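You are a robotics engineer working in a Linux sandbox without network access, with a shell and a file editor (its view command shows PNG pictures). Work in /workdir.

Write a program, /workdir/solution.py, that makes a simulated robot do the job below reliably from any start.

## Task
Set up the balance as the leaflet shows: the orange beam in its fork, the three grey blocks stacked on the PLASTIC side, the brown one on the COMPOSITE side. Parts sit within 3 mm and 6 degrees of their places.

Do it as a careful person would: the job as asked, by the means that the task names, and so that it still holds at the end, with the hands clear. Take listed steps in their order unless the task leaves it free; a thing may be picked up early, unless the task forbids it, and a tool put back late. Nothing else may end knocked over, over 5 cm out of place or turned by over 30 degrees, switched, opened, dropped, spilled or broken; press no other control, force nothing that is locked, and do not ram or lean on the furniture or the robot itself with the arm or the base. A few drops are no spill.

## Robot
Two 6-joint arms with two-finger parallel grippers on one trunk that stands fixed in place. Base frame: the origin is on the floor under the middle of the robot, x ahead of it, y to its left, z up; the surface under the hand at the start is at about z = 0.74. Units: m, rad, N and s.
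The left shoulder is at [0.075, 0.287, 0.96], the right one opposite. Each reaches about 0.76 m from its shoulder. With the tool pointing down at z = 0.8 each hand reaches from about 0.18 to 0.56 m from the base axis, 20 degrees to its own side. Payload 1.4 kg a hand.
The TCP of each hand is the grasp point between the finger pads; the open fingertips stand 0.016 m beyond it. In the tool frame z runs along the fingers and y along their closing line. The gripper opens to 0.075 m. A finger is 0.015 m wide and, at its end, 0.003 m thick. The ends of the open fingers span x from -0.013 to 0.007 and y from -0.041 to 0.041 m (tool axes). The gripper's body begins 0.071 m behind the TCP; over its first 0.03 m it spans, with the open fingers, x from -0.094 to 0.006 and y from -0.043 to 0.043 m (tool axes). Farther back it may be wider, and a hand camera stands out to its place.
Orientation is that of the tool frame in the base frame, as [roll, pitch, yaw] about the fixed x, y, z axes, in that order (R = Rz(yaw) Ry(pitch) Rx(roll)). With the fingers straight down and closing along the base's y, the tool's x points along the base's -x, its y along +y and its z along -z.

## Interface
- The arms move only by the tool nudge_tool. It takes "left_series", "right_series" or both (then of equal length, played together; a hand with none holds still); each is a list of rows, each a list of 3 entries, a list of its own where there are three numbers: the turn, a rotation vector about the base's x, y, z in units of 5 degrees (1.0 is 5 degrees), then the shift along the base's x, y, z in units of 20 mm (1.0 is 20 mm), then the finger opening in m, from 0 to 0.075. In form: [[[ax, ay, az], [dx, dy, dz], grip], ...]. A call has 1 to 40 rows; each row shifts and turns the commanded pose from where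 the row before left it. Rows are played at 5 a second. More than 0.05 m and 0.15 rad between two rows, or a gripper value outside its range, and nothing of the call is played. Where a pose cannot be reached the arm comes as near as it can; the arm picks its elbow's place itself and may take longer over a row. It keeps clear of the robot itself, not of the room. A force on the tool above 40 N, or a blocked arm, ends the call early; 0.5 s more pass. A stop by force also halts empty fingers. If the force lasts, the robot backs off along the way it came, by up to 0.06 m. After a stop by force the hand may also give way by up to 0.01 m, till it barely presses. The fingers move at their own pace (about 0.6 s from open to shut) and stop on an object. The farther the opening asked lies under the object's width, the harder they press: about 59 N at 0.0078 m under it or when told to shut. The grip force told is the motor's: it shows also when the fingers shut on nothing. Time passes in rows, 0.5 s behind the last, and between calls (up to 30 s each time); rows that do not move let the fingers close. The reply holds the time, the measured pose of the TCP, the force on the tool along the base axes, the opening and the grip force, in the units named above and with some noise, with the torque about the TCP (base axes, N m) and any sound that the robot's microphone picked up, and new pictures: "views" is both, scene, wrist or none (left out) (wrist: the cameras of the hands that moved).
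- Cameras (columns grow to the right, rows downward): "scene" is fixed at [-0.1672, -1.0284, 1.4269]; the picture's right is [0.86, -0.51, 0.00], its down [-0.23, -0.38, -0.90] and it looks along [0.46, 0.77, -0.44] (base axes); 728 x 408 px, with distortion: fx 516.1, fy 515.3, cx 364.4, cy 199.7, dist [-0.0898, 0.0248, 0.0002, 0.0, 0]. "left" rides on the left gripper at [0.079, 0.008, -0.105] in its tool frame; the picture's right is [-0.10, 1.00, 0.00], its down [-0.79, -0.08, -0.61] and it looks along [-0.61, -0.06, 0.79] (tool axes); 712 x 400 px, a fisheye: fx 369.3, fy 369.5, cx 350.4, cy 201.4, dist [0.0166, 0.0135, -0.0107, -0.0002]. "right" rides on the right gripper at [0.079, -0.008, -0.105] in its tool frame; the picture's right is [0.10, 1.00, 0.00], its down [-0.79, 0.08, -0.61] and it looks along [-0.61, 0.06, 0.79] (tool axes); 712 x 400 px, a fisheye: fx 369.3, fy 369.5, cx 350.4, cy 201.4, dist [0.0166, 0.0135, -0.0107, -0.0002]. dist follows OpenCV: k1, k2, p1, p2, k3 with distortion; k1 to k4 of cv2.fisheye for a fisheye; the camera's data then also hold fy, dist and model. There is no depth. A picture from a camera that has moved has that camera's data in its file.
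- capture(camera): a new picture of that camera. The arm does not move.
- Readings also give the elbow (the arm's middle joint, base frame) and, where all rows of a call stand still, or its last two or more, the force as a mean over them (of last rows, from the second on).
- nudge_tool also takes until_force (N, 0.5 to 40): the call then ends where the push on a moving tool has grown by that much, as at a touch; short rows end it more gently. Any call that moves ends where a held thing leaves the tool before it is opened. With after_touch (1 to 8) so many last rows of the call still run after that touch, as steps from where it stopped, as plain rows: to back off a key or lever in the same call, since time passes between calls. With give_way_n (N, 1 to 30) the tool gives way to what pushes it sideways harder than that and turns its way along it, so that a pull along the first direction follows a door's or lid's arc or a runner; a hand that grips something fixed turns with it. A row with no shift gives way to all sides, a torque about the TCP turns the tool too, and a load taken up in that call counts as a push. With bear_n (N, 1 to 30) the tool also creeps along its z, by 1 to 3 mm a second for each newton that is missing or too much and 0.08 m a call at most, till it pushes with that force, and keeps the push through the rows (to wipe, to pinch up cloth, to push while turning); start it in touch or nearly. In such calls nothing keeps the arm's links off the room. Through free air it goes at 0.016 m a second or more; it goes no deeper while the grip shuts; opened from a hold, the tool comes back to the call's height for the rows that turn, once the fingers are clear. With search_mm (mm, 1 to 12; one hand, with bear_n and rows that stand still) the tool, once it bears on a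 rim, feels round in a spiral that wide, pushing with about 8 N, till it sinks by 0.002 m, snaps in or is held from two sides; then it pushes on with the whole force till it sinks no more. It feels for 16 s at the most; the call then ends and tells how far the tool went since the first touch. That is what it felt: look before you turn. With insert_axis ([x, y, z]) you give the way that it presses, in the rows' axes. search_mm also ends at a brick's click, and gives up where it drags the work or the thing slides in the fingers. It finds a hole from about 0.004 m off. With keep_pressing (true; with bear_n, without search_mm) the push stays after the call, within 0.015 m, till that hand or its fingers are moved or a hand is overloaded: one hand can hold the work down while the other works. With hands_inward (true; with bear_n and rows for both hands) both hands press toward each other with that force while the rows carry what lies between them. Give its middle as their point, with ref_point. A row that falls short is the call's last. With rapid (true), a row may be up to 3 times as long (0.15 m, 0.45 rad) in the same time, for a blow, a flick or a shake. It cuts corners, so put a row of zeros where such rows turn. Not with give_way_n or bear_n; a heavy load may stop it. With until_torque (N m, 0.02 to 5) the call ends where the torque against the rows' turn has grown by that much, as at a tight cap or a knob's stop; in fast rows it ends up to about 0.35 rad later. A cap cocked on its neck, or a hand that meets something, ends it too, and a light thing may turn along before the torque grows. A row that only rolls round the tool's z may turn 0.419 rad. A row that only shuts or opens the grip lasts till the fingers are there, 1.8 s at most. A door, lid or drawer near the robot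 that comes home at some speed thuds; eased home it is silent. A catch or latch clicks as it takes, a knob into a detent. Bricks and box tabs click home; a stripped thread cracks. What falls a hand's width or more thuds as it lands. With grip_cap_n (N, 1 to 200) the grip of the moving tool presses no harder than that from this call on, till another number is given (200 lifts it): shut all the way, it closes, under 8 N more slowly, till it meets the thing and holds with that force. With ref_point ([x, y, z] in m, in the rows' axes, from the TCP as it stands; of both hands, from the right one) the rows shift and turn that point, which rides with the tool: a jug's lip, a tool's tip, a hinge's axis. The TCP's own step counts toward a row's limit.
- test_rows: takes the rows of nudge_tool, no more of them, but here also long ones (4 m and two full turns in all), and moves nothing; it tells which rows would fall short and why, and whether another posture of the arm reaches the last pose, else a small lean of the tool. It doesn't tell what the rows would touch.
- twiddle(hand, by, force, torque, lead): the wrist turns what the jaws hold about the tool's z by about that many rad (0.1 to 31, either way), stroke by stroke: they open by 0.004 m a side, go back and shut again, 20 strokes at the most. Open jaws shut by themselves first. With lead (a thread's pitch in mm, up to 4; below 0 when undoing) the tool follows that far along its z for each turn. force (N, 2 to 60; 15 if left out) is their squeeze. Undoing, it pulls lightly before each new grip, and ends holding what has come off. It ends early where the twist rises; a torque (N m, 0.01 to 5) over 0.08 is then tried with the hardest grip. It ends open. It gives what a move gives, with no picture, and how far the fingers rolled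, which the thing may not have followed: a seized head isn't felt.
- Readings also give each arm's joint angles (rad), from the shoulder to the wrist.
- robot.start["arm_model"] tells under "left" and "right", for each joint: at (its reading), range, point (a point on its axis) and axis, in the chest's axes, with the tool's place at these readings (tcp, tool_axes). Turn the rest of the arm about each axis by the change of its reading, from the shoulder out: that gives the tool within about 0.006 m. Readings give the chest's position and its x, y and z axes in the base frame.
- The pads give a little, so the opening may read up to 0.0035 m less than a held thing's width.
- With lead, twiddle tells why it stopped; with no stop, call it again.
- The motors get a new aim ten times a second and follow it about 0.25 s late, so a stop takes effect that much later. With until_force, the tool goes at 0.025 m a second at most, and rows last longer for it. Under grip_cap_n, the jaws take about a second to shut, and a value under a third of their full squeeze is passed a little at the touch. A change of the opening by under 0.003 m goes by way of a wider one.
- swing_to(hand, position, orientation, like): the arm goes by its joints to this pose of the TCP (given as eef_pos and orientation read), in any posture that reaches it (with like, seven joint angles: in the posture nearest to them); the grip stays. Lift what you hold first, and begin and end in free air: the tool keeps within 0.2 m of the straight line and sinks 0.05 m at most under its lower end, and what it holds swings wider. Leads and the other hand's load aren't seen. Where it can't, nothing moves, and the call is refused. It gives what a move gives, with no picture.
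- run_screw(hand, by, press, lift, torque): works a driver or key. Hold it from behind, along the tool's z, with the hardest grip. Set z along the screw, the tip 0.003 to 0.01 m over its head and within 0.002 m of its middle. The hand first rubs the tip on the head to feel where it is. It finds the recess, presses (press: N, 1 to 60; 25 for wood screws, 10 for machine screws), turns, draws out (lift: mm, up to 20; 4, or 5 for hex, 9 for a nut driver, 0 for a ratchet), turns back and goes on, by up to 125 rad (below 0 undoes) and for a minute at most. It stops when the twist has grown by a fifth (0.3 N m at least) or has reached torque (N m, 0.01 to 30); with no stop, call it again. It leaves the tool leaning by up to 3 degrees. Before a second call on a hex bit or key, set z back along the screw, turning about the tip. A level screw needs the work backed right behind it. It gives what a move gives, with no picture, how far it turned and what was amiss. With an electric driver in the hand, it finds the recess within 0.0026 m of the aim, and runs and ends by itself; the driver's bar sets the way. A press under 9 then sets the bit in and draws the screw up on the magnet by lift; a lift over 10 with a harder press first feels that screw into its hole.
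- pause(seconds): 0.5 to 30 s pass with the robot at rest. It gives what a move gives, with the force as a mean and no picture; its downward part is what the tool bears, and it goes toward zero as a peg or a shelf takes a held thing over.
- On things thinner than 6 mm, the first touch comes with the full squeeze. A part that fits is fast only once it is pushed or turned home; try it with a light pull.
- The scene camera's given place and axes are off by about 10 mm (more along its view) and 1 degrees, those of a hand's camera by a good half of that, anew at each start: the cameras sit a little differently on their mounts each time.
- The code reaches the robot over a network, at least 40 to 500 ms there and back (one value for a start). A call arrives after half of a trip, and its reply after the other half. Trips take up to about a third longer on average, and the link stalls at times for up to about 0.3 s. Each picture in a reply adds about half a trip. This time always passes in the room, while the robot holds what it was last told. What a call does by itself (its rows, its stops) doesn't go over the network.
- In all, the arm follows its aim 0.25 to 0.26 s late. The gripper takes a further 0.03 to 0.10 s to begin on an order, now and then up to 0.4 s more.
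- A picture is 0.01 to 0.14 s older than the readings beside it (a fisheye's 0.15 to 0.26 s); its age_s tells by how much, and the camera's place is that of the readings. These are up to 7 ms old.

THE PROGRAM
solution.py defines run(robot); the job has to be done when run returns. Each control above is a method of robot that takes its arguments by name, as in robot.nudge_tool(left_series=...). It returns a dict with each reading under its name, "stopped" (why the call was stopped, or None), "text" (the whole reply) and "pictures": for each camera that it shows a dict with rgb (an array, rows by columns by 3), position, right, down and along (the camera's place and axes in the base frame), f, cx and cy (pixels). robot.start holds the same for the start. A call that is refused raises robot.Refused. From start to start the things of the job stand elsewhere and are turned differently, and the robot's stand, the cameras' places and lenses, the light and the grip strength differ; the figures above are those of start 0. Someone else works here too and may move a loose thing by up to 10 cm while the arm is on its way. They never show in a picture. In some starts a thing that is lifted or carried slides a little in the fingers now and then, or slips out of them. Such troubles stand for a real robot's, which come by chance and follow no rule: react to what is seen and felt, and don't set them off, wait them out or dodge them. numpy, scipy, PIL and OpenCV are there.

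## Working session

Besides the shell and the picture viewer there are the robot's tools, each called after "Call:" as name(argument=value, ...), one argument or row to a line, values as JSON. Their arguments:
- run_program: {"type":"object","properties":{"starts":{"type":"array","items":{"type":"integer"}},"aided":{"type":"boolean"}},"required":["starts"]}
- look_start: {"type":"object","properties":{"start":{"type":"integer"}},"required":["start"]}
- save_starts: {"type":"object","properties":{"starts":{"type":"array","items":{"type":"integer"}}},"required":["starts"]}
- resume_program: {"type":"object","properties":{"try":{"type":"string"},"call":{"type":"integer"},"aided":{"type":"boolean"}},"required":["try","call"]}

Start 0 reads:
time_s: 0.0
left_eef_pos: [0.2508, 0.1057, 1.0156]
left_orientation: [-3.131, -0.002, 3.134]
left_wrist_force: [0.2, 0.6, 0.9]
left_moment: [0.0, -0.02, -0.03]
left_width: 0.0751
left_finger_force: 0.0
left_joint angles: [0.686, 0.127, 0.0, 1.548, 1.459, 1.562, 0.681]
left_elbow: [0.1014, 0.2632, 1.2224]
right_eef_pos: [0.3161, -0.109, 0.9647]
right_orientation: [3.142, 0.009, -3.138]
right_wrist_force: [-0.1, -0.8, 0.6]
right_moment: [0.01, -0.06, 0.02]
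right_width: 0.0752
right_finger_force: 0.0
right_joint angles: [0.569, 0.316, 0.0, 1.517, 1.302, 1.576, 0.564]
right_elbow: [0.1476, -0.244, 1.2089]
chest position: [-0.0, 0.0001, 0.96]
chest axes: [[1.0, -0.0004, 0.0], [0.0004, 1.0, 0.0], [0.0, 0.0, 1.0]]
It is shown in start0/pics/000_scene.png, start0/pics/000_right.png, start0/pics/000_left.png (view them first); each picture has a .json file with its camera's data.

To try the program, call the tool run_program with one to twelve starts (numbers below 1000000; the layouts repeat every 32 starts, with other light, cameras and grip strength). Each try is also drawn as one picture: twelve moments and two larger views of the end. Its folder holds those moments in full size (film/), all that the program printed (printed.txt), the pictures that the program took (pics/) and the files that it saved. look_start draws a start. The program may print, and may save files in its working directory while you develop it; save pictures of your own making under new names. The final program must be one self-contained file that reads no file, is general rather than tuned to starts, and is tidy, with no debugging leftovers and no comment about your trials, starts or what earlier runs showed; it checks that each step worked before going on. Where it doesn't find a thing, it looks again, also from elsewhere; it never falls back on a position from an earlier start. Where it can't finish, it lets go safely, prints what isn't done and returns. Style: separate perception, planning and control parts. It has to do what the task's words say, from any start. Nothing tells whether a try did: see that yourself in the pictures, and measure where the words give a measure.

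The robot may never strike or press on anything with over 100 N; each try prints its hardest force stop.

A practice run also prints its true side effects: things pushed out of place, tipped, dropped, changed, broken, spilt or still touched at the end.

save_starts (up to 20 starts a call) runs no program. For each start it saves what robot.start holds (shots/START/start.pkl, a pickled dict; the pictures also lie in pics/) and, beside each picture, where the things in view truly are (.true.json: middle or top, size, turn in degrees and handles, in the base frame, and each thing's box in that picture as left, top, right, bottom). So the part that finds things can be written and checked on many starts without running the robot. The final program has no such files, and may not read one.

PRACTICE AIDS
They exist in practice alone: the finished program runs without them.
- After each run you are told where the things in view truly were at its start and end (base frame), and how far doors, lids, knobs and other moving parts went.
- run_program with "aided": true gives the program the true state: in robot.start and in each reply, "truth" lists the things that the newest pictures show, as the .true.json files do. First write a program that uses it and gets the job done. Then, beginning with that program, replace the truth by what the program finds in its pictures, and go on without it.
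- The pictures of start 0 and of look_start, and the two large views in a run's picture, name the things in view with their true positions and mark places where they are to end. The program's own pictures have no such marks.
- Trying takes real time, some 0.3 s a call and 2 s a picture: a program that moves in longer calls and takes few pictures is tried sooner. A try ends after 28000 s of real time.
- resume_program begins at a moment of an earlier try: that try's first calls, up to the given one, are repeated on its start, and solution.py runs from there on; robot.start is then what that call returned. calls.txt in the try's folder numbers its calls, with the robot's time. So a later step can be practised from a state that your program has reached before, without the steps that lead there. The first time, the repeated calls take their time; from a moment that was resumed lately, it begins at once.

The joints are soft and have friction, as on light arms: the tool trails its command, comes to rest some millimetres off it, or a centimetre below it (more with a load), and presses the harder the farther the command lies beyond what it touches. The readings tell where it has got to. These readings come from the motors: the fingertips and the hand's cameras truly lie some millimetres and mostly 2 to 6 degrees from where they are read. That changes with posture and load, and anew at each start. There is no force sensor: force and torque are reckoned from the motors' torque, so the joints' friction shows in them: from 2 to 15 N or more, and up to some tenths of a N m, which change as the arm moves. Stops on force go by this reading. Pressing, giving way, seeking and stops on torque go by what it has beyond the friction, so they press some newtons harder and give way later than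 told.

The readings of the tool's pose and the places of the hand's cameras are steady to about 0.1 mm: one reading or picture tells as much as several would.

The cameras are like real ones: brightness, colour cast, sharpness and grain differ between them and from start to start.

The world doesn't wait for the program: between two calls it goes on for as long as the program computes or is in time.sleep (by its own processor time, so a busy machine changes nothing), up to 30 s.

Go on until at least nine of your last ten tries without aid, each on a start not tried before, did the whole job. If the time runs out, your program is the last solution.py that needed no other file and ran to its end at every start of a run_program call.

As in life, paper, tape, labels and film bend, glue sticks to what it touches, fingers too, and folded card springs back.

```bash
cd /workdir; ls -laR . | head -50; cat start0/pics/*.json; nproc; python3 -V; pip list 2>/dev/null
```

```text
.:
total 16
drwxr-xr-x  4 agent agent 4096 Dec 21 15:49 .
drwxr-xr-x 22 root  root  4096 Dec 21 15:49 ..
drwxr-xr-x  2 agent agent 4096 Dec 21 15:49 pics
drwxr-xr-x  3 agent agent 4096 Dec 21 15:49 start0

./pics:
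total 8
drwxr-xr-x 2 agent agent 4096 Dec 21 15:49 .
drwxr-xr-x 4 agent agent 4096 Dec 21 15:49 ..

./start0:
total 12
drwxr-xr-x 3 agent agent 4096 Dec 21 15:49 .
drwxr-xr-x 4 agent agent 4096 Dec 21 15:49 ..
drwxr-xr-x 2 agent agent 4096 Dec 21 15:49 pics

./start0/pics:
total 1052
drwxr-xr-x 2 agent agent   4096 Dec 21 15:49 .
drwxr-xr-x 3 agent agent   4096 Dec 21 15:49 ..
-rw-r--r-- 1 agent agent    277 Jan  1  1970 000_left.json
-rw-r--r-- 1 agent agent 332563 Jan  1  1970 000_left.png
-rw-r--r-- 1 agent agent    275 Jan  1  1970 000_right.json
-rw-r--r-- 1 agent agent 329739 Jan  1  1970 000_right.png
-rw-r--r-- 1 agent agent    274 Jan  1  1970 000_scene.json
-rw-r--r-- 1 agent agent 387464 Jan  1  1970 000_scene.png
{"position": [0.1731, 0.1151, 1.1202], "right": [0.1037, 0.9945, -0.0116], "down": [0.7887, -0.0751, 0.6101], "along": [0.6058, -0.0724, -0.7923], "f": 369.3, "cx": 350.4, "cy": 201.4, "fy": 369.5, "dist": [0.0166, 0.0135, -0.0107, -0.0002], "model": "fisheye", "age_s": 0.191}{"position": [0.2367, -0.1168, 1.0695], "right": [-0.1017, 0.9948, -0.0015], "down": [0.7828, 0.081, 0.6169], "along": [0.6139, 0.0615, -0.787], "f": 369.3, "cx": 350.4, "cy": 201.4, "fy": 369.5, "dist": [0.0166, 0.0135, -0.0107, -0.0002], "model": "fisheye", "age_s": 0.179}{"position": [-0.1672, -1.0284, 1.4269], "right": [0.8603, -0.5098, 0.0], "down": [-0.2261, -0.3814, -0.8963], "along": [0.457, 0.7711, -0.4434], "f": 516.1, "cx": 364.4, "cy": 199.7, "fy": 515.3, "dist": [-0.0898, 0.0248, 0.0002, 0.0, 0], "model": "radial", "age_s": 0.041}2
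Python 3.13.15
```

View /workdir/start0/pics/000_scene.png

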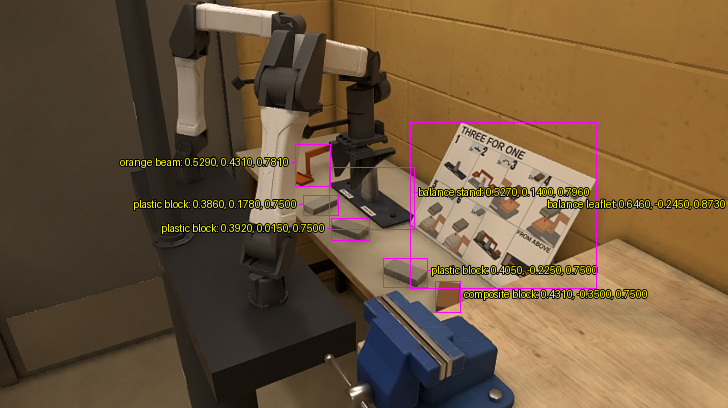

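View /workdir/start0/pics/000_right.png

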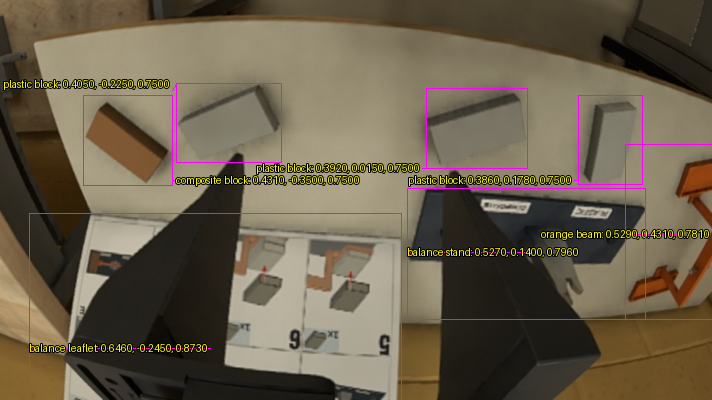

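View /workdir/start0/pics/000_left.png

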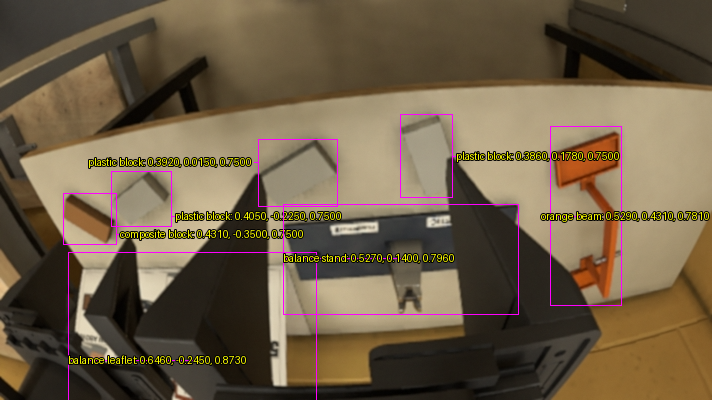

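Call:
save_starts(
  starts=[0,1,2,3,4,5,6,7,8,9,10,11,12,13,14,15],
)

```text
shots/0: start.pkl, pics/000_scene.true.json, pics/000_right.true.json, pics/000_left.true.json
shots/1: start.pkl, pics/000_scene.true.json, pics/000_right.true.json, pics/000_left.true.json
shots/2: start.pkl, pics/000_scene.true.json, pics/000_right.true.json, pics/000_left.true.json
shots/3: start.pkl, pics/000_scene.true.json, pics/000_right.true.json, pics/000_left.true.json
shots/4: start.pkl, pics/000_scene.true.json, pics/000_right.true.json, pics/000_left.true.json
shots/5: start.pkl, pics/000_scene.true.json, pics/000_right.true.json, pics/000_left.true.json
shots/6: start.pkl, pics/000_scene.true.json, pics/000_right.true.json, pics/000_left.true.json
shots/7: start.pkl, pics/000_scene.true.json, pics/000_right.true.json, pics/000_left.true.json
shots/8: start.pkl, pics/000_scene.true.json, pics/000_right.true.json, pics/000_left.true.json
shots/9: start.pkl, pics/000_scene.true.json, pics/000_right.true.json, pics/000_left.true.json
shots/10: start.pkl, pics/000_scene.true.json, pics/000_right.true.json, pics/000_left.true.json
shots/11: start.pkl, pics/000_scene.true.json, pics/000_right.true.json, pics/000_left.true.json
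shots/12: start.pkl, pics/000_scene.true.json, pics/000_right.true.json, pics/000_left.true.json
shots/13: start.pkl, pics/000_scene.true.json, pics/000_right.true.json, pics/000_left.true.json
shots/14: start.pkl, pics/000_scene.true.json, pics/000_right.true.json, pics/000_left.true.json
shots/15: start.pkl, pics/000_scene.true.json, pics/000_right.true.json, pics/000_left.true.json
```

Call:
look_start(
  start=1,
)

```text
time_s: 0.0
left_eef_pos: [0.2708, 0.0432, 0.9885]
left_orientation: [-3.14, 0.012, 3.136]
left_wrist_force: [-0.3, 0.3, -0.1]
left_moment: [0.03, 0.0, 0.02]
left_width: 0.0748
left_finger_force: 0.0
left_joint angles: [0.792, 0.34, 0.0, 1.391, 1.401, 1.578, 0.787]
left_elbow: [0.1367, 0.2237, 1.2104]
right_eef_pos: [0.337, -0.2028, 0.9645]
right_orientation: [3.133, -0.003, 3.142]
right_wrist_force: [0.1, 0.0, 0.4]
right_moment: [0.03, 0.0, 0.04]
right_width: 0.0753
right_finger_force: 0.0
right_joint angles: [0.29, 0.244, 0.0, 1.613, 1.286, 1.56, 0.288]
right_elbow: [0.137, -0.2756, 1.2148]
chest position: [0.0, -0.0, 0.9601]
chest axes: [[1.0, -0.0004, 0.0], [0.0004, 1.0, 0.0], [0.0, 0.0, 1.0]]
pictures: runs/002_start1/pics/000_scene.png, runs/002_start1/pics/000_right.png, runs/002_start1/pics/000_left.png
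```

Call:
save_starts(
  starts=[16,17,18,19,20,21,22,23,24,25,26,27,28,29,30,31],
)

```text
shots/16: start.pkl, pics/000_scene.true.json, pics/000_right.true.json, pics/000_left.true.json
shots/17: start.pkl, pics/000_scene.true.json, pics/000_right.true.json, pics/000_left.true.json
shots/18: start.pkl, pics/000_scene.true.json, pics/000_right.true.json, pics/000_left.true.json
shots/19: start.pkl, pics/000_scene.true.json, pics/000_right.true.json, pics/000_left.true.json
shots/20: start.pkl, pics/000_scene.true.json, pics/000_right.true.json, pics/000_left.true.json
shots/21: start.pkl, pics/000_scene.true.json, pics/000_right.true.json, pics/000_left.true.json
shots/22: start.pkl, pics/000_scene.true.json, pics/000_right.true.json, pics/000_left.true.json
shots/23: start.pkl, pics/000_scene.true.json, pics/000_right.true.json, pics/000_left.true.json
shots/24: start.pkl, pics/000_scene.true.json, pics/000_right.true.json, pics/000_left.true.json
shots/25: start.pkl, pics/000_scene.true.json, pics/000_right.true.json, pics/000_left.true.json
shots/26: start.pkl, pics/000_scene.true.json, pics/000_right.true.json, pics/000_left.true.json
shots/27: start.pkl, pics/000_scene.true.json, pics/000_right.true.json, pics/000_left.true.json
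shots/28: start.pkl, pics/000_scene.true.json, pics/000_right.true.json, pics/000_left.true.json
shots/29: start.pkl, pics/000_scene.true.json, pics/000_right.true.json, pics/000_left.true.json
shots/30: start.pkl, pics/000_scene.true.json, pics/000_right.true.json, pics/000_left.true.json
shots/31: start.pkl, pics/000_scene.true.json, pics/000_right.true.json, pics/000_left.true.json
```

```bash
cd /workdir; cat shots/0/pics/000_scene.true.json; echo; cat shots/0/pics/000_left.true.json; echo; python3 -c "
import pickle
d=pickle.load(open('shots/0/start.pkl','rb'))
for k,v in d.items():
    if k=='pictures':
        for c,p in v.items():
            print(c,{a:(b if a!='rgb' else b.shape) for a,b in p.items()})
    else: print(k,':',v)
"; python3 -c "
import cv2,scipy,numpy;print(cv2.__version__,scipy.__version__,numpy.__version__)
import matplotlib"; free -g; which gcc g++
```

```text
{"time_s": 0.0, "things": [{"name": "orange beam", "centre": [0.529, 0.431, 0.781], "size": [0.303, 0.098, 0.083], "yaw": -164.0, "tilt": 0, "foot_top_z": [0.74, 0.823], "box": [295, 144, 330, 186]}, {"name": "plastic block", "centre": [0.392, 0.015, 0.75], "size": [0.045, 0.09, 0.02], "yaw": 25.0, "tilt": 0, "foot_top_z": [0.74, 0.76], "box": [331, 218, 369, 240]}, {"name": "plastic block", "centre": [0.405, -0.225, 0.75], "size": [0.045, 0.09, 0.02], "yaw": -157.0, "tilt": 0, "foot_top_z": [0.74, 0.76], "box": [383, 258, 427, 287]}, {"name": "plastic block", "centre": [0.386, 0.178, 0.75], "size": [0.045, 0.09, 0.02], "yaw": -74.0, "tilt": 0, "foot_top_z": [0.74, 0.76], "box": [303, 195, 338, 215]}, {"name": "composite block", "centre": [0.431, -0.35, 0.75], "size": [0.045, 0.09, 0.02], "yaw": 138.0, "tilt": 0, "foot_top_z": [0.74, 0.76], "box": [435, 281, 460, 312]}, {"name": "balance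 leaflet", "centre": [0.646, -0.245, 0.873], "size": [0.42, 0.193, 0.265], "yaw": -90.0, "tilt": 0, "foot_top_z": [0.74, 1.005], "box": [410, 122, 596, 288]}, {"name": "balance stand", "centre": [0.527, 0.14, 0.796], "size": [0.32, 0.11, 0.112], "yaw": -90.0, "tilt": 0, "foot_top_z": [0.74, 0.852], "box": [329, 167, 414, 229]}]}
{"time_s": 0.0, "things": [{"name": "orange beam", "centre": [0.529, 0.431, 0.781], "size": [0.303, 0.098, 0.083], "yaw": -164.0, "tilt": 0, "foot_top_z": [0.74, 0.823], "box": [550, 126, 621, 305]}, {"name": "plastic block", "centre": [0.392, 0.015, 0.75], "size": [0.045, 0.09, 0.02], "yaw": 25.0, "tilt": 0, "foot_top_z": [0.74, 0.76], "box": [258, 139, 337, 206]}, {"name": "plastic block", "centre": [0.405, -0.225, 0.75], "size": [0.045, 0.09, 0.02], "yaw": -157.0, "tilt": 0, "foot_top_z": [0.74, 0.76], "box": [111, 171, 171, 226]}, {"name": "plastic block", "centre": [0.386, 0.178, 0.75], "size": [0.045, 0.09, 0.02], "yaw": -74.0, "tilt": 0, "foot_top_z": [0.74, 0.76], "box": [400, 114, 452, 197]}, {"name": "composite block", "centre": [0.431, -0.35, 0.75], "size": [0.045, 0.09, 0.02], "yaw": 138.0, "tilt": 0, "foot_top_z": [0.74, 0.76], "box": [63, 193, 116, 244]}, {"name": "balance leaflet", "centre": [0.646, -0.245, 0.873], "size": [0.42, 0.193, 0.265], "yaw": -90.0, "tilt": 0, "foot_top_z": [0.74, 1.005], "box": [68, 252, 316, 470]}, {"name": "balance stand", "centre": [0.527, 0.14, 0.796], "size": [0.32, 0.11, 0.112], "yaw": -90.0, "tilt": 0, "foot_top_z": [0.74, 0.852], "box": [283, 204, 518, 314]}]}
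stopped : None
text : time_s: 0.0
left_eef_pos: [0.2508, 0.1057, 1.0156]
left_orientation: [-3.131, -0.002, 3.134]
left_wrist_force: [0.2, 0.6, 0.9]
left_moment: [0.0, -0.02, -0.03]
left_width: 0.0751
left_finger_force: 0.0
left_joint angles: [0.686, 0.127, 0.0, 1.548, 1.459, 1.562, 0.681]
left_elbow: [0.1014, 0.2632, 1.2224]
right_eef_pos: [0.3161, -0.109, 0.9647]
right_orientation: [3.142, 0.009, -3.138]
right_wrist_force: [-0.1, -0.8, 0.6]
right_moment: [0.01, -0.06, 0.02]
right_width: 0.0752
right_finger_force: 0.0
right_joint angles: [0.569, 0.316, 0.0, 1.517, 1.302, 1.576, 0.564]
right_elbow: [0.1476, -0.244, 1.2089]
chest position: [-0.0, 0.0001, 0.96]
chest axes: [[1.0, -0.0004, 0.0], [0.0004, 1.0, 0.0], [0.0, 0.0, 1.0]]
time_s : 0.0
left_eef_pos : [0.2508, 0.1057, 1.0156]
left_orientation : [-3.131, -0.002, 3.134]
left_wrist_force : [0.2, 0.6, 0.9]
left_moment : [0.0, -0.02, -0.03]
left_width : 0.0751
left_finger_force : 0.0
left_joint angles : [0.686, 0.127, 0.0, 1.548, 1.459, 1.562, 0.681]
left_elbow : [0.1014, 0.2632, 1.2224]
right_eef_pos : [0.3161, -0.109, 0.9647]
right_orientation : [3.142, 0.009, -3.138]
right_wrist_force : [-0.1, -0.8, 0.6]
right_moment : [0.01, -0.06, 0.02]
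right_width : 0.0752
right_finger_force : 0.0
right_joint angles : [0.569, 0.316, 0.0, 1.517, 1.302, 1.576, 0.564]
right_elbow : [0.1476, -0.244, 1.2089]
chest position : [-0.0, 0.0001, 0.96]
chest axes : [[1.0, -0.0004, 0.0], [0.0004, 1.0, 0.0], [0.0, 0.0, 1.0]]
scene {'position': array([-0.1672, -1.0284,  1.4269]), 'right': array([ 0.8603, -0.5098,  0.    ]), 'down': array([-0.2261, -0.3814, -0.8963]), 'along': array([ 0.457 ,  0.7711, -0.4434]), 'f': 516.1, 'cx': 364.4, 'cy': 199.7, 'fy': 515.3, 'dist': array([-0.0898,  0.0248,  0.0002,  0.    ,  0.    ]), 'model': 'radial', 'age_s': 0.041, 'rgb': (408, 728, 3)}
right {'position': array([ 0.2367, -0.1168,  1.0695]), 'right': array([-0.1017,  0.9948, -0.0015]), 'down': array([0.7828, 0.081 , 0.6169]), 'along': array([ 0.6139,  0.0615, -0.787 ]), 'f': 369.3, 'cx': 350.4, 'cy': 201.4, 'fy': 369.5, 'dist': array([ 0.0166,  0.0135, -0.0107, -0.0002]), 'model': 'fisheye', 'age_s': 0.179, 'rgb': (400, 712, 3)}
left {'position': array([0.1731, 0.1151, 1.1202]), 'right': array([ 0.1037,  0.9945, -0.0116]), 'down': array([ 0.7887, -0.0751,  0.6101]), 'along': array([ 0.6058, -0.0724, -0.7923]), 'f': 369.3, 'cx': 350.4, 'cy': 201.4, 'fy': 369.5, 'dist': array([ 0.0166,  0.0135, -0.0107, -0.0002]), 'model': 'fisheye', 'age_s': 0.191, 'rgb': (400, 712, 3)}
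arm_model : {'left': {'at': [0.68661, 0.12723, 0.0, 1.54898, 1.45979, 1.5619, 0.68068], 'range': [[-2.58309, 3.01942], [-1.53589, 2.05949], [0.0, 0.0], [0.03491, 3.05433], [-1.53589, 1.53589], [0.03491, 3.10669], [-2.05949, 2.05949]], 'point': [[0.06, 0.3, -0.0409], [0.0755, 0.2873, 0.0], [0.0755, 0.2873, 0.0], [0.1014, 0.2661, 0.2619], [0.2947, 0.1076, 0.2957], [0.3256, 0.0823, 0.222], [0.295, 0.107, 0.1865]], 'axis': [[0.0, 0.0, -1.0], [0.634, 0.7734, 0.0], [0.0, 0.0, 0.0], [0.634, 0.7734, 0.0], [0.634, 0.7734, 0.0], [0.7734, -0.634, 0.0056], [0.0013, 0.0104, 0.9999]], 'slides': [False, False, False, False, False, False, False], 'tcp': [0.2508, 0.1059, 0.0555], 'tool_axes': [[-1.0, 0.006, 0.0013], [0.006, 0.9999, -0.0104], [-0.0013, -0.0104, -0.9999]]}, 'right': {'at': [0.5688, 0.31625, 0.0, 1.51634, 1.30184, 1.57551, 0.56409], 'range': [[-2.58309, 3.01942], [-1.53589, 2.05949], [0.0, 0.0], [0.03491, 3.05433], [-1.53589, 1.53589], [0.03491, 3.10669], [-2.05949, 2.05949]], 'point': [[0.06, -0.3, -0.0409], [0.0768, -0.2892, 0.0], [0.0768, -0.2892, 0.0], [0.146, -0.245, 0.2509], [0.3585, -0.1091, 0.2454], [0.3922, -0.0876, 0.1717], [0.3593, -0.1089, 0.1361]], 'axis': [[0.0, 0.0, 1.0], [-0.5386, 0.8426, 0.0], [0.0, 0.0, 0.0], [-0.5386, 0.8426, 0.0], [-0.5386, 0.8426, 0.0], [-0.8425, -0.5386, -0.0071], [0.0085, -0.0001, -1.0]], 'slides': [False, False, False, False, False, False, False], 'tcp': [0.3164, -0.1091, 0.0048], 'tool_axes': [[-1.0, -0.0046, -0.0085], [-0.0046, 1.0, -0.0002], [0.0085, -0.0001, -1.0]]}}
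4.12.0 1.16.1 2.3.5
               total        used        free      shared  buff/cache   available
Mem:               3           0           3           0           0           3
Swap:              0           0           0Traceback (most recent call last):
  File "<string>", line 3, in <module>
    import matplotlib
ModuleNotFoundError: No module named 'matplotlib'
which: no gcc in (/usr/local/sbin:/usr/local/bin:/usr/sbin:/usr/bin:/sbin:/bin)
which: no g++ in (/usr/local/sbin:/usr/local/bin:/usr/sbin:/usr/bin:/sbin:/bin)
```

View /workdir/runs/002_start1/pics/000_scene.png

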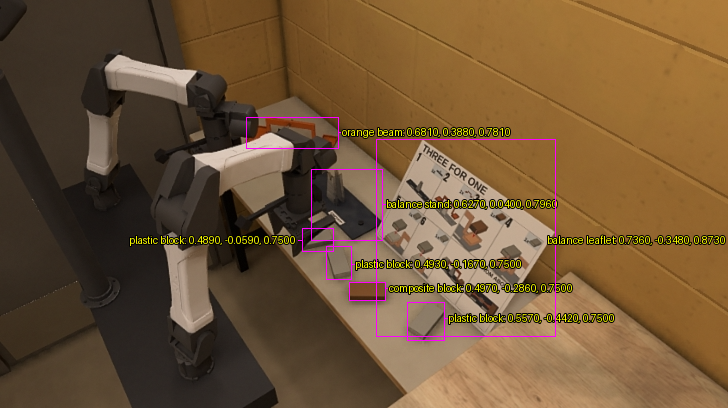

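```bash
cd /workdir; cat > tab.py <<'E'
import json,pickle,glob,numpy as np,cv2
for s in range(32):
    T={}
    for c in ['scene','left','right']:
        for t in json.load(open(f'shots/{s}/pics/000_{c}.true.json'))['things']:
            T[(t['name'],tuple(t['centre']))]=t
    d=pickle.load(open(f'shots/{s}/start.pkl','rb'))
    print(s,d['left_eef_pos'],d['right_eef_pos'],d['pictures']['scene']['position'],d['chest position'], d['pictures']['left']['f'],d['pictures']['left']['rgb'].shape)
    print('   ',' | '.join(f"{k[0].split()[-1][:5] if 'block' not in k[0] else k[0][:4]} {t['centre'][0]:.3f},{t['centre'][1]:.3f},{t['yaw']:.0f}" for k,t in sorted(T.items())))
    print('   ',set((k[0][-5:],tuple(t['size']),t['centre'][2]) for k,t in T.items())) if s<3 else None
for c in ['scene','left','right']:
  for g in range(2):
    ims=[cv2.resize(cv2.imread(f'shots/{s}/pics/000_{c}.png'),(500,281)) for s in range(g*16,g*16+16)]
    cv2.imwrite(f'/tmp/m_{c}{g}.png',np.vstack([np.hstack(ims[i*4:i*4+4]) for i in range(4)]))
E
python3 tab.py
```

```text
0 [0.2508, 0.1057, 1.0156] [0.3161, -0.109, 0.9647] [-0.1672 -1.0284  1.4269] [-0.0, 0.0001, 0.96] 369.3 (400, 712, 3)
    leafl 0.646,-0.245,-90 | stand 0.527,0.140,-90 | comp 0.431,-0.350,138 | beam 0.529,0.431,-164 | plas 0.386,0.178,-74 | plas 0.392,0.015,25 | plas 0.405,-0.225,-157
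    {('stand', (0.32, 0.11, 0.112), 0.796), (' beam', (0.303, 0.098, 0.083), 0.781), ('block', (0.045, 0.09, 0.02), 0.75), ('aflet', (0.42, 0.193, 0.265), 0.873)}
1 [0.2708, 0.0432, 0.9885] [0.337, -0.2028, 0.9645] [ 0.0092 -0.9184  1.8043] [0.0, -0.0, 0.9601] 369.3 (400, 712, 3)
    leafl 0.736,-0.348,-89 | stand 0.627,0.040,-90 | comp 0.497,-0.286,-127 | beam 0.681,0.388,-50 | plas 0.489,-0.059,70 | plas 0.493,-0.167,158 | plas 0.557,-0.442,-75
    {('stand', (0.32, 0.11, 0.112), 0.796), (' beam', (0.303, 0.098, 0.083), 0.781), ('block', (0.045, 0.09, 0.02), 0.75), ('aflet', (0.42, 0.193, 0.265), 0.873)}
2 [0.3077, 0.1343, 0.9647] [0.289, -0.1659, 0.9966] [ 0.0188 -0.9543  1.8555] [-0.0, 0.0001, 0.9601] 369.3 (400, 712, 3)
    stand 0.577,-0.010,-90 | comp 0.450,-0.211,-88 | beam 0.641,0.389,127 | plas 0.439,-0.108,102 | plas 0.440,0.038,-117 | plas 0.495,-0.351,34
    {('stand', (0.32, 0.11, 0.112), 0.796), (' beam', (0.303, 0.098, 0.083), 0.781), ('block', (0.045, 0.09, 0.02), 0.75)}
3 [0.3024, 0.3866, 0.9646] [0.2934, -0.2634, 0.965] [ 0.0577 -0.9844  1.3217] [-0.0, 0.0, 0.96] 369.3 (400, 712, 3)
    leafl 0.596,-0.445,-90 | stand 0.477,-0.060,-90 | comp 0.373,-0.553,81 | beam 0.475,0.303,-47 | plas 0.314,0.025,-107 | plas 0.327,-0.203,133 | plas 0.426,-0.354,169
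4 [0.2728, 0.0212, 0.9661] [0.314, -0.2388, 0.9648] [-0.6712 -1.5497  2.3012] [0.0001, -0.0, 0.9601] 369.3 (400, 712, 3)
    leafl 0.646,-0.445,-90 | stand 0.527,-0.060,-90 | comp 0.429,-0.340,90 | beam 0.528,0.308,-129 | plas 0.373,-0.008,-148 | plas 0.391,-0.462,-80 | plas 0.405,-0.239,-25
5 [0.2743, 0.0111, 0.9659] [0.315, -0.2378, 0.9968] [-0.0821 -0.8505  1.4511] [0.0001, -0.0, 0.9599] 369.3 (400, 712, 3)
    leafl 0.596,-0.445,-90 | stand 0.477,-0.060,-90 | comp 0.427,-0.301,14 | beam 0.543,0.328,179 | plas 0.320,-0.060,-178 | plas 0.330,-0.175,2 | plas 0.386,-0.512,162
6 [0.2645, 0.4619, 0.993] [0.2617, -0.4645, 0.9999] [0.0755 0.4732 1.7303] [0.0002, -0.0, 0.96] 369.3 (400, 712, 3)Traceback (most recent call last):
  File "/workdir/tab.py", line 9, in <module>
    print('   ',' | '.join(f"{k[0].split()[-1][:5] if 'block' not in k[0] else k[0][:4]} {t['centre'][0]:.3f},{t['centre'][1]:.3f},{t['yaw']:.0f}" for k,t in sorted(T.items())))
                ~~~~~~~~~~^^^^^^^^^^^^^^^^^^^^^^^^^^^^^^^^^^^^^^^^^^^^^^^^^^^^^^^^^^^^^^^^^^^^^^^^^^^^^^^^^^^^^^^^^^^^^^^^^^^^^^^^^^^^^^^^^^^^^^^^^^^^^^^^^^^^^^^^^^^^^^^^^^^^^^
  File "/workdir/tab.py", line 9, in <genexpr>
    print('   ',' | '.join(f"{k[0].split()[-1][:5] if 'block' not in k[0] else k[0][:4]} {t['centre'][0]:.3f},{t['centre'][1]:.3f},{t['yaw']:.0f}" for k,t in sorted(T.items())))
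                                                                                                                                    ~^^^^^^^
KeyError: 'yaw'
```

View /tmp/m_scene0.png

```text
The path /tmp/m_scene0.png does not exist. Please provide a valid path.
```

```bash
cd /workdir; cat shots/6/pics/*.true.json; sed -i "s/t\['yaw'\]:.0f/t.get('yaw',999):.0f/" tab.py; python3 tab.py
```

```text
{"time_s": 0.0, "things": [{"name": "orange beam", "centre": [0.605, 0.388, 0.781], "size": [0.303, 0.098, 0.083], "yaw": 143.0, "tilt": 0, "foot_top_z": [0.74, 0.823], "box": [254, 193, 391, 347]}, {"name": "plastic block", "centre": [0.497, -0.133, 0.75], "size": [0.045, 0.09, 0.02], "yaw": 23.0, "tilt": 0, "foot_top_z": [0.74, 0.76], "box": [-5, 217, 33, 260]}, {"name": "plastic block", "centre": [0.539, -0.429, 0.75], "size": [0.045, 0.09, 0.02], "yaw": 28.0, "tilt": 0, "foot_top_z": [0.74, 0.76], "box": [-58, 237, -33, 272]}, {"name": "plastic block", "centre": [0.478, 0.134, 0.75], "size": [0.045, 0.09, 0.02], "yaw": 169.0, "tilt": 0, "foot_top_z": [0.74, 0.76], "box": [87, 206, 151, 243]}, {"name": "composite block", "centre": [0.483, -0.011, 0.75], "size": [0.045, 0.09, 0.02], "yaw": 157.0, "tilt": 0, "foot_top_z": [0.74, 0.76], "box": [26, 210, 80, 252]}, {"name": "vice jaw", "centre": [0.232, -0.73, 0.95], "moves": "slides", "axis": [-1.0, 0.0, 0.0], "now": -0.0, "shut_open": [0.0, 0.08]}, {"name": "vice screw bar", "centre": [0.158, -0.73, 0.926], "handles": [[0.156, -0.73, 0.926]], "moves": "turns", "axis": [-1.0, 0.0, 0.0], "pivot": [0.174, -0.73, 0.926], "now": -0.0, "shut_open": [0.0, 200.0]}]}{"time_s": 0.0, "things": [{"name": "orange beam", "centre": [0.605, 0.388, 0.781], "size": [0.303, 0.098, 0.083], "yaw": 143.0, "tilt": 0, "foot_top_z": [0.74, 0.823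], "box": [637, 237, 743, 346]}, {"name": "plastic block", "centre": [0.497, -0.133, 0.75], "size": [0.045, 0.09, 0.02], "yaw": 23.0, "tilt": 0, "foot_top_z": [0.74, 0.76], "box": [521, 226, 580, 267]}, {"name": "plastic block", "centre": [0.539, -0.429, 0.75], "size": [0.045, 0.09, 0.02], "yaw": 28.0, "tilt": 0, "foot_top_z": [0.74, 0.76], "box": [313, 233, 387, 281]}, {"name": "plastic block", "centre": [0.478, 0.134, 0.75], "size": [0.045, 0.09, 0.02], "yaw": 169.0, "tilt": 0, "foot_top_z": [0.74, 0.76], "box": [642, 225, 685, 264]}, {"name": "composite block", "centre": [0.483, -0.011, 0.75], "size": [0.045, 0.09, 0.02], "yaw": 157.0, "tilt": 0, "foot_top_z": [0.74, 0.76], "box": [585, 220, 635, 268]}, {"name": "vice jaw", "centre": [0.232, -0.73, 0.95], "moves": "slides", "axis": [-1.0, 0.0, 0.0], "now": -0.0, "shut_open": [0.0, 0.08], "box": [-77, -66, 76, 218]}, {"name": "vice screw bar", "centre": [0.158, -0.73, 0.926], "handles": [[0.156, -0.73, 0.926]], "moves": "turns", "axis": [-1.0, 0.0, 0.0], "pivot": [0.174, -0.73, 0.926], "now": -0.0, "shut_open": [0.0, 200.0], "box": [-45, -104, 65, 3]}]}{"time_s": 0.0, "things": [{"name": "orange beam", "centre": [0.605, 0.388, 0.781], "size": [0.303, 0.098, 0.083], "yaw": 143.0, "tilt": 0, "foot_top_z": [0.74, 0.823], "box": [189, 274, 238, 352]}, {"name": "plastic block", "centre": [0.497, -0.133, 0.75], "size": [0.045, 0.09, 0.02], "yaw": 23.0, "tilt": 0, "foot_top_z": [0.74, 0.76], "box": [409, 210, 441, 249]}, {"name": "plastic block", "centre": [0.539, -0.429, 0.75], "size": [0.045, 0.09, 0.02], "yaw": 28.0, "tilt": 0, "foot_top_z": [0.74, 0.76], "box": [477, 141, 501, 173]}, {"name": "plastic block", "centre": [0.478, 0.134, 0.75], "size": [0.045, 0.09, 0.02], "yaw": 169.0, "tilt": 0, "foot_top_z": [0.74, 0.76],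 "box": [322, 286, 370, 326]}, {"name": "composite block", "centre": [0.483, -0.011, 0.75], "size": [0.045, 0.09, 0.02], "yaw": 157.0, "tilt": 0, "foot_top_z": [0.74, 0.76], "box": [370, 247, 416, 280]}, {"name": "vice jaw", "centre": [0.232, -0.73, 0.95], "moves": "slides", "axis": [-1.0, 0.0, 0.0], "now": -0.0, "shut_open": [0.0, 0.08], "box": [668, 80, 710, 136]}, {"name": "vice screw bar", "centre": [0.158, -0.73, 0.926], "handles": [[0.156, -0.73, 0.926]], "moves": "turns", "axis": [-1.0, 0.0, 0.0], "pivot": [0.174, -0.73, 0.926], "now": -0.0, "shut_open": [0.0, 200.0]}]}0 [0.2508, 0.1057, 1.0156] [0.3161, -0.109, 0.9647] [-0.1672 -1.0284  1.4269] [-0.0, 0.0001, 0.96] 369.3 (400, 712, 3)
    leafl 0.646,-0.245,-90 | stand 0.527,0.140,-90 | comp 0.431,-0.350,138 | beam 0.529,0.431,-164 | plas 0.386,0.178,-74 | plas 0.392,0.015,25 | plas 0.405,-0.225,-157
    {('aflet', (0.42, 0.193, 0.265), 0.873), (' beam', (0.303, 0.098, 0.083), 0.781), ('block', (0.045, 0.09, 0.02), 0.75), ('stand', (0.32, 0.11, 0.112), 0.796)}
1 [0.2708, 0.0432, 0.9885] [0.337, -0.2028, 0.9645] [ 0.0092 -0.9184  1.8043] [0.0, -0.0, 0.9601] 369.3 (400, 712, 3)
    leafl 0.736,-0.348,-89 | stand 0.627,0.040,-90 | comp 0.497,-0.286,-127 | beam 0.681,0.388,-50 | plas 0.489,-0.059,70 | plas 0.493,-0.167,158 | plas 0.557,-0.442,-75
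    {('stand', (0.32, 0.11, 0.112), 0.796), ('aflet', (0.42, 0.193, 0.265), 0.873), (' beam', (0.303, 0.098, 0.083), 0.781), ('block', (0.045, 0.09, 0.02), 0.75)}
2 [0.3077, 0.1343, 0.9647] [0.289, -0.1659, 0.9966] [ 0.0188 -0.9543  1.8555] [-0.0, 0.0001, 0.9601] 369.3 (400, 712, 3)
    stand 0.577,-0.010,-90 | comp 0.450,-0.211,-88 | beam 0.641,0.389,127 | plas 0.439,-0.108,102 | plas 0.440,0.038,-117 | plas 0.495,-0.351,34
    {('stand', (0.32, 0.11, 0.112), 0.796), (' beam', (0.303, 0.098, 0.083), 0.781), ('block', (0.045, 0.09, 0.02), 0.75)}
3 [0.3024, 0.3866, 0.9646] [0.2934, -0.2634, 0.965] [ 0.0577 -0.9844  1.3217] [-0.0, 0.0, 0.96] 369.3 (400, 712, 3)
    leafl 0.596,-0.445,-90 | stand 0.477,-0.060,-90 | comp 0.373,-0.553,81 | beam 0.475,0.303,-47 | plas 0.314,0.025,-107 | plas 0.327,-0.203,133 | plas 0.426,-0.354,169
4 [0.2728, 0.0212, 0.9661] [0.314, -0.2388, 0.9648] [-0.6712 -1.5497  2.3012] [0.0001, -0.0, 0.9601] 369.3 (400, 712, 3)
    leafl 0.646,-0.445,-90 | stand 0.527,-0.060,-90 | comp 0.429,-0.340,90 | beam 0.528,0.308,-129 | plas 0.373,-0.008,-148 | plas 0.391,-0.462,-80 | plas 0.405,-0.239,-25
5 [0.2743, 0.0111, 0.9659] [0.315, -0.2378, 0.9968] [-0.0821 -0.8505  1.4511] [0.0001, -0.0, 0.9599] 369.3 (400, 712, 3)
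    leafl 0.596,-0.445,-90 | stand 0.477,-0.060,-90 | comp 0.427,-0.301,14 | beam 0.543,0.328,179 | plas 0.320,-0.060,-178 | plas 0.330,-0.175,2 | plas 0.386,-0.512,162
6 [0.2645, 0.4619, 0.993] [0.2617, -0.4645, 0.9999] [0.0755 0.4732 1.7303] [0.0002, -0.0, 0.96] 369.3 (400, 712, 3)
    comp 0.483,-0.011,157 | beam 0.605,0.388,143 | plas 0.478,0.134,169 | plas 0.497,-0.133,23 | plas 0.539,-0.429,28 | jaw 0.232,-0.730,999 | bar 0.158,-0.730,999
7 [0.3213, 0.0999, 0.9648] [0.3117, -0.241, 0.9645] [-0.1729 -0.8814  1.8377] [0.0001, 0.0, 0.9601] 369.3 (400, 712, 3)
    leafl 0.596,-0.345,-90 | stand 0.477,0.040,-90 | comp 0.342,-0.132,94 | beam 0.410,0.374,-75 | plas 0.317,0.001,-82 | plas 0.417,-0.250,-23 | plas 0.418,-0.447,92
8 [0.2679, 0.0489, 0.9892] [0.3203, -0.2293, 0.9982] [-0.9427 -1.2292  2.3123] [0.0001, -0.0001, 0.9599] 369.3 (400, 712, 3)
    leafl 0.596,-0.345,-90 | stand 0.477,0.040,-90 | comp 0.369,-0.274,-46 | beam 0.340,0.248,88 | plas 0.332,-0.147,-33 | plas 0.332,0.024,-40 | plas 0.371,-0.388,-16
9 [0.2938, 0.1626, 1.0187] [0.2988, -0.1473, 1.0053] [-0.5168 -1.718   2.0079] [0.0001, 0.0, 0.9602] 369.3 (400, 712, 3)
    leafl 0.646,-0.295,-90 | stand 0.527,0.090,-90 | comp 0.468,-0.261,130 | beam 0.465,0.462,117 | plas 0.360,-0.264,-166 | plas 0.383,-0.057,80 | plas 0.396,0.037,-59
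10 [0.2882, 0.168, 1.0182] [0.3208, -0.0907, 0.9652] [ 0.1317 -0.0081  1.8976] [0.0002, 0.0001, 0.9598] 369.3 (400, 712, 3)
    stand 0.627,0.090,-90 | comp 0.499,0.013,-64 | beam 0.543,0.472,-66 | plas 0.492,0.134,80 | plas 0.501,-0.165,126 | plas 0.530,-0.275,-131
11 [0.3084, 0.1238, 0.9651] [0.3031, -0.1307, 0.9644] [-0.0845 -0.9883  1.7174] [-0.0001, 0.0, 0.9598] 369.3 (400, 712, 3)
    leafl 0.646,-0.345,-90 | stand 0.527,0.040,-90 | comp 0.414,-0.253,112 | beam 0.556,0.371,-147 | plas 0.388,-0.099,-96 | plas 0.410,0.167,173 | plas 0.482,-0.380,-29
12 [0.3686, 0.199, 0.965] [0.3165, -0.1071, 0.9867] [ 0.2474 -0.6927  1.5208] [-0.0, 0.0002, 0.96] 369.3 (400, 712, 3)
    leafl 0.696,-0.245,-90 | stand 0.577,0.140,-90 | comp 0.536,-0.144,151 | beam 0.587,0.474,-124 | plas 0.417,-0.063,61 | plas 0.460,-0.289,-163 | plas 0.476,0.171,10
13 [0.2665, 0.0553, 0.9658] [0.2942, -0.1569, 1.0101] [-0.428  -0.8608  1.6403] [0.0001, 0.0001, 0.9601] 369.3 (400, 712, 3)
    leafl 0.571,-0.348,-89 | stand 0.477,0.040,-90 | comp 0.340,-0.279,110 | beam 0.462,0.349,170 | plas 0.310,0.151,-165 | plas 0.340,-0.409,-65 | plas 0.340,-0.147,-142
14 [0.269, 0.0429, 0.9983] [0.3476, -0.2631, 0.9651] [-0.2576 -1.1454  2.1064] [-0.0001, 0.0001, 0.9602] 369.3 (400, 712, 3)
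    leafl 0.646,-0.395,-90 | stand 0.527,-0.010,-90 | comp 0.373,-0.392,176 | beam 0.496,0.259,-170 | plas 0.389,-0.257,139 | plas 0.391,-0.078,40 | plas 0.486,-0.358,176
15 [0.3247, 0.2226, 0.9908] [0.3186, -0.0968, 0.965] [-0.357  -1.6919  2.1371] [0.0, 0.0002, 0.9601] 369.3 (400, 712, 3)
    leafl 0.646,-0.295,-90 | stand 0.527,0.090,-90 | comp 0.368,-0.173,93 | beam 0.550,0.414,-13 | plas 0.392,0.221,137 | plas 0.399,0.014,173 | plas 0.444,-0.281,-49
16 [0.3025, 0.1385, 1.0205] [0.2506, -0.1073, 1.0189] [-0.0858  0.0709  2.223 ] [-0.0, -0.0, 0.96] 369.3 (400, 712, 3)
    stand 0.527,0.040,-90 | comp 0.450,-0.396,101 | beam 0.600,0.394,115 | plas 0.379,-0.089,92 | plas 0.395,0.183,-36 | plas 0.400,-0.184,-119
17 [0.2685, 0.0572, 0.9655] [0.2331, -0.4916, 0.9617] [-0.2666 -1.0293  2.1306] [-0.0001, 0.0001, 0.96] 369.3 (400, 712, 3)
    stand 0.627,0.090,-90 | comp 0.552,-0.271,71 | beam 0.669,0.408,139 | plas 0.467,-0.429,-141 | plas 0.482,0.068,31 | plas 0.581,-0.420,37 | jaw 0.232,-0.680,999 | bar 0.158,-0.680,999
18 [0.3446, 0.1838, 0.9653] [0.3123, -0.1141, 0.9646] [ 0.1618 -0.4924  1.7095] [-0.0, -0.0, 0.9599] 369.3 (400, 712, 3)
    stand 0.627,0.090,-90 | comp 0.514,-0.218,-109 | beam 0.620,0.440,-132 | plas 0.485,-0.351,-179 | plas 0.486,-0.039,-65 | plas 0.496,0.100,-114
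19 [0.309, 0.1232, 0.9655] [0.3499, -0.1816, 0.9644] [ 0.1707 -1.2149  1.4296] [0.0001, -0.0001, 0.96] 369.3 (400, 712, 3)
    leafl 0.732,-0.350,-90 | stand 0.627,0.040,-90 | comp 0.500,-0.246,57 | beam 0.610,0.408,143 | plas 0.490,-0.103,46 | plas 0.511,0.016,-32 | plas 0.549,-0.368,141
20 [0.2747, -0.0021, 0.9666] [0.1958, -0.5291, 0.9638] [ 0.2388 -0.6593  1.7459] [-0.0001, -0.0001, 0.9601] 369.3 (400, 712, 3)
    stand 0.627,-0.060,-90 | comp 0.555,-0.438,76 | beam 0.723,0.278,89 | plas 0.482,-0.107,-131 | plas 0.499,-0.352,-81 | plas 0.510,-0.549,-96 | jaw 0.232,-0.830,999 | bar 0.157,-0.830,999
21 [0.2722, 0.451, 1.0068] [0.2999, -0.1447, 0.9643] [-0.4013 -1.1928  1.8152] [-0.0001, 0.0001, 0.9599] 369.3 (400, 712, 3)
    leafl 0.644,-0.349,-89 | stand 0.577,0.040,-90 | comp 0.455,-0.197,-115 | beam 0.609,0.302,10 | plas 0.436,-0.038,-123 | plas 0.437,0.088,14 | plas 0.451,-0.371,104
22 [0.3217, 0.0828, 0.9658] [0.2927, -0.1613, 1.0163] [ 0.1628 -0.8889  1.4422] [0.0, -0.0002, 0.9601] 369.3 (400, 712, 3)
    stand 0.527,-0.010,-90 | comp 0.429,-0.464,-64 | beam 0.549,0.264,169 | plas 0.373,-0.068,177 | plas 0.393,0.058,133 | plas 0.399,-0.241,146
23 [0.244, 0.481, 1.0219] [0.318, -0.1059, 0.9649] [ 0.1147 -0.6917  1.4309] [-0.0003, -0.0, 0.96] 369.3 (400, 712, 3)
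    stand 0.627,0.140,-90 | comp 0.554,-0.219,113 | beam 0.683,0.532,-68 | plas 0.485,-0.341,29 | plas 0.490,0.209,144 | plas 0.493,0.032,-119
24 [0.3157, 0.1058, 0.9654] [0.3487, -0.1859, 0.9645] [ 0.0838 -0.0265  1.8949] [-0.0, 0.0001, 0.96] 369.3 (400, 712, 3)
    leafl 0.696,-0.345,-90 | stand 0.577,0.040,-90 | comp 0.415,-0.284,-12 | beam 0.517,0.421,122 | plas 0.436,0.040,133 | plas 0.461,-0.151,34 | plas 0.486,-0.460,102
25 [0.3073, 0.1202, 0.9671] [0.3502, -0.182, 0.9647] [-0.0546 -1.0804  1.6191] [0.0002, 0.0, 0.9599] 369.3 (400, 712, 3)
    stand 0.627,-0.010,-90 | comp 0.465,-0.095,-119 | beam 0.700,0.364,-79 | plas 0.495,0.283,14 | plas 0.537,-0.499,-21 | plas 0.579,-0.299,70
26 [0.2875, 0.4221, 0.9622] [0.3398, -0.2019, 0.9645] [-0.1969 -1.0072  1.6242] [0.0001, 0.0001, 0.9599] 369.3 (400, 712, 3)
    leafl 0.696,-0.395,-90 | stand 0.577,-0.010,-90 | comp 0.417,-0.206,-25 | beam 0.565,0.295,-37 | plas 0.442,0.075,-42 | plas 0.488,-0.452,-141 | plas 0.528,-0.262,97
27 [0.2718, 0.4461, 0.9635] [0.3129, -0.1299, 0.9689] [ 0.2061 -0.8139  1.4612] [-0.0001, 0.0001, 0.9602] 369.3 (400, 712, 3)
    leafl 0.646,-0.345,-90 | stand 0.527,0.040,-90 | comp 0.374,-0.129,-121 | beam 0.482,0.400,146 | plas 0.411,0.044,175 | plas 0.420,-0.329,-175 | plas 0.473,-0.217,-175
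28 [0.2957, 0.4036, 0.962] [0.3295, -0.2168, 0.9648] [-0.1778 -1.4771  1.7768] [-0.0001, -0.0001, 0.96] 369.3 (400, 712, 3)
    leafl 0.646,-0.395,-90 | stand 0.527,-0.010,-90 | comp 0.466,-0.410,-7 | beam 0.493,0.301,15 | plas 0.384,0.046,4 | plas 0.404,-0.154,-113 | plas 0.461,-0.521,-130
29 [0.3027, 0.1443, 0.9653] [0.2669, -0.0601, 1.0013] [ 0.0717 -0.7832  1.3295] [-0.0001, -0.0, 0.9603] 369.3 (400, 712, 3)
    leafl 0.596,-0.245,-90 | stand 0.477,0.140,-90 | comp 0.410,-0.148,-96 | beam 0.492,0.458,-15 | plas 0.330,0.176,-38 | plas 0.362,0.005,2 | plas 0.381,-0.313,-125
30 [0.2885, 0.418, 0.9905] [0.3308, -0.2144, 0.9894] [-0.4333 -0.9771  2.0966] [0.0001, 0.0001, 0.96] 369.3 (400, 712, 3)
    leafl 0.677,-0.397,-90 | stand 0.577,-0.010,-90 | comp 0.469,-0.316,-33 | beam 0.618,0.323,171 | plas 0.437,-0.185,-49 | plas 0.449,0.021,49 | plas 0.456,-0.454,-15
31 [0.2738, 0.0041, 0.966] [0.1979, -0.5193, 1.021] [ 0.2477 -1.0059  1.3367] [-0.0, -0.0, 0.96] 369.3 (400, 712, 3)
    stand 0.577,-0.060,-90 | comp 0.454,-0.366,21 | beam 0.619,0.286,121 | plas 0.435,-0.103,179 | plas 0.437,-0.243,-18 | plas 0.516,-0.556,1 | jaw 0.183,-0.830,999 | bar 0.108,-0.830,999
```

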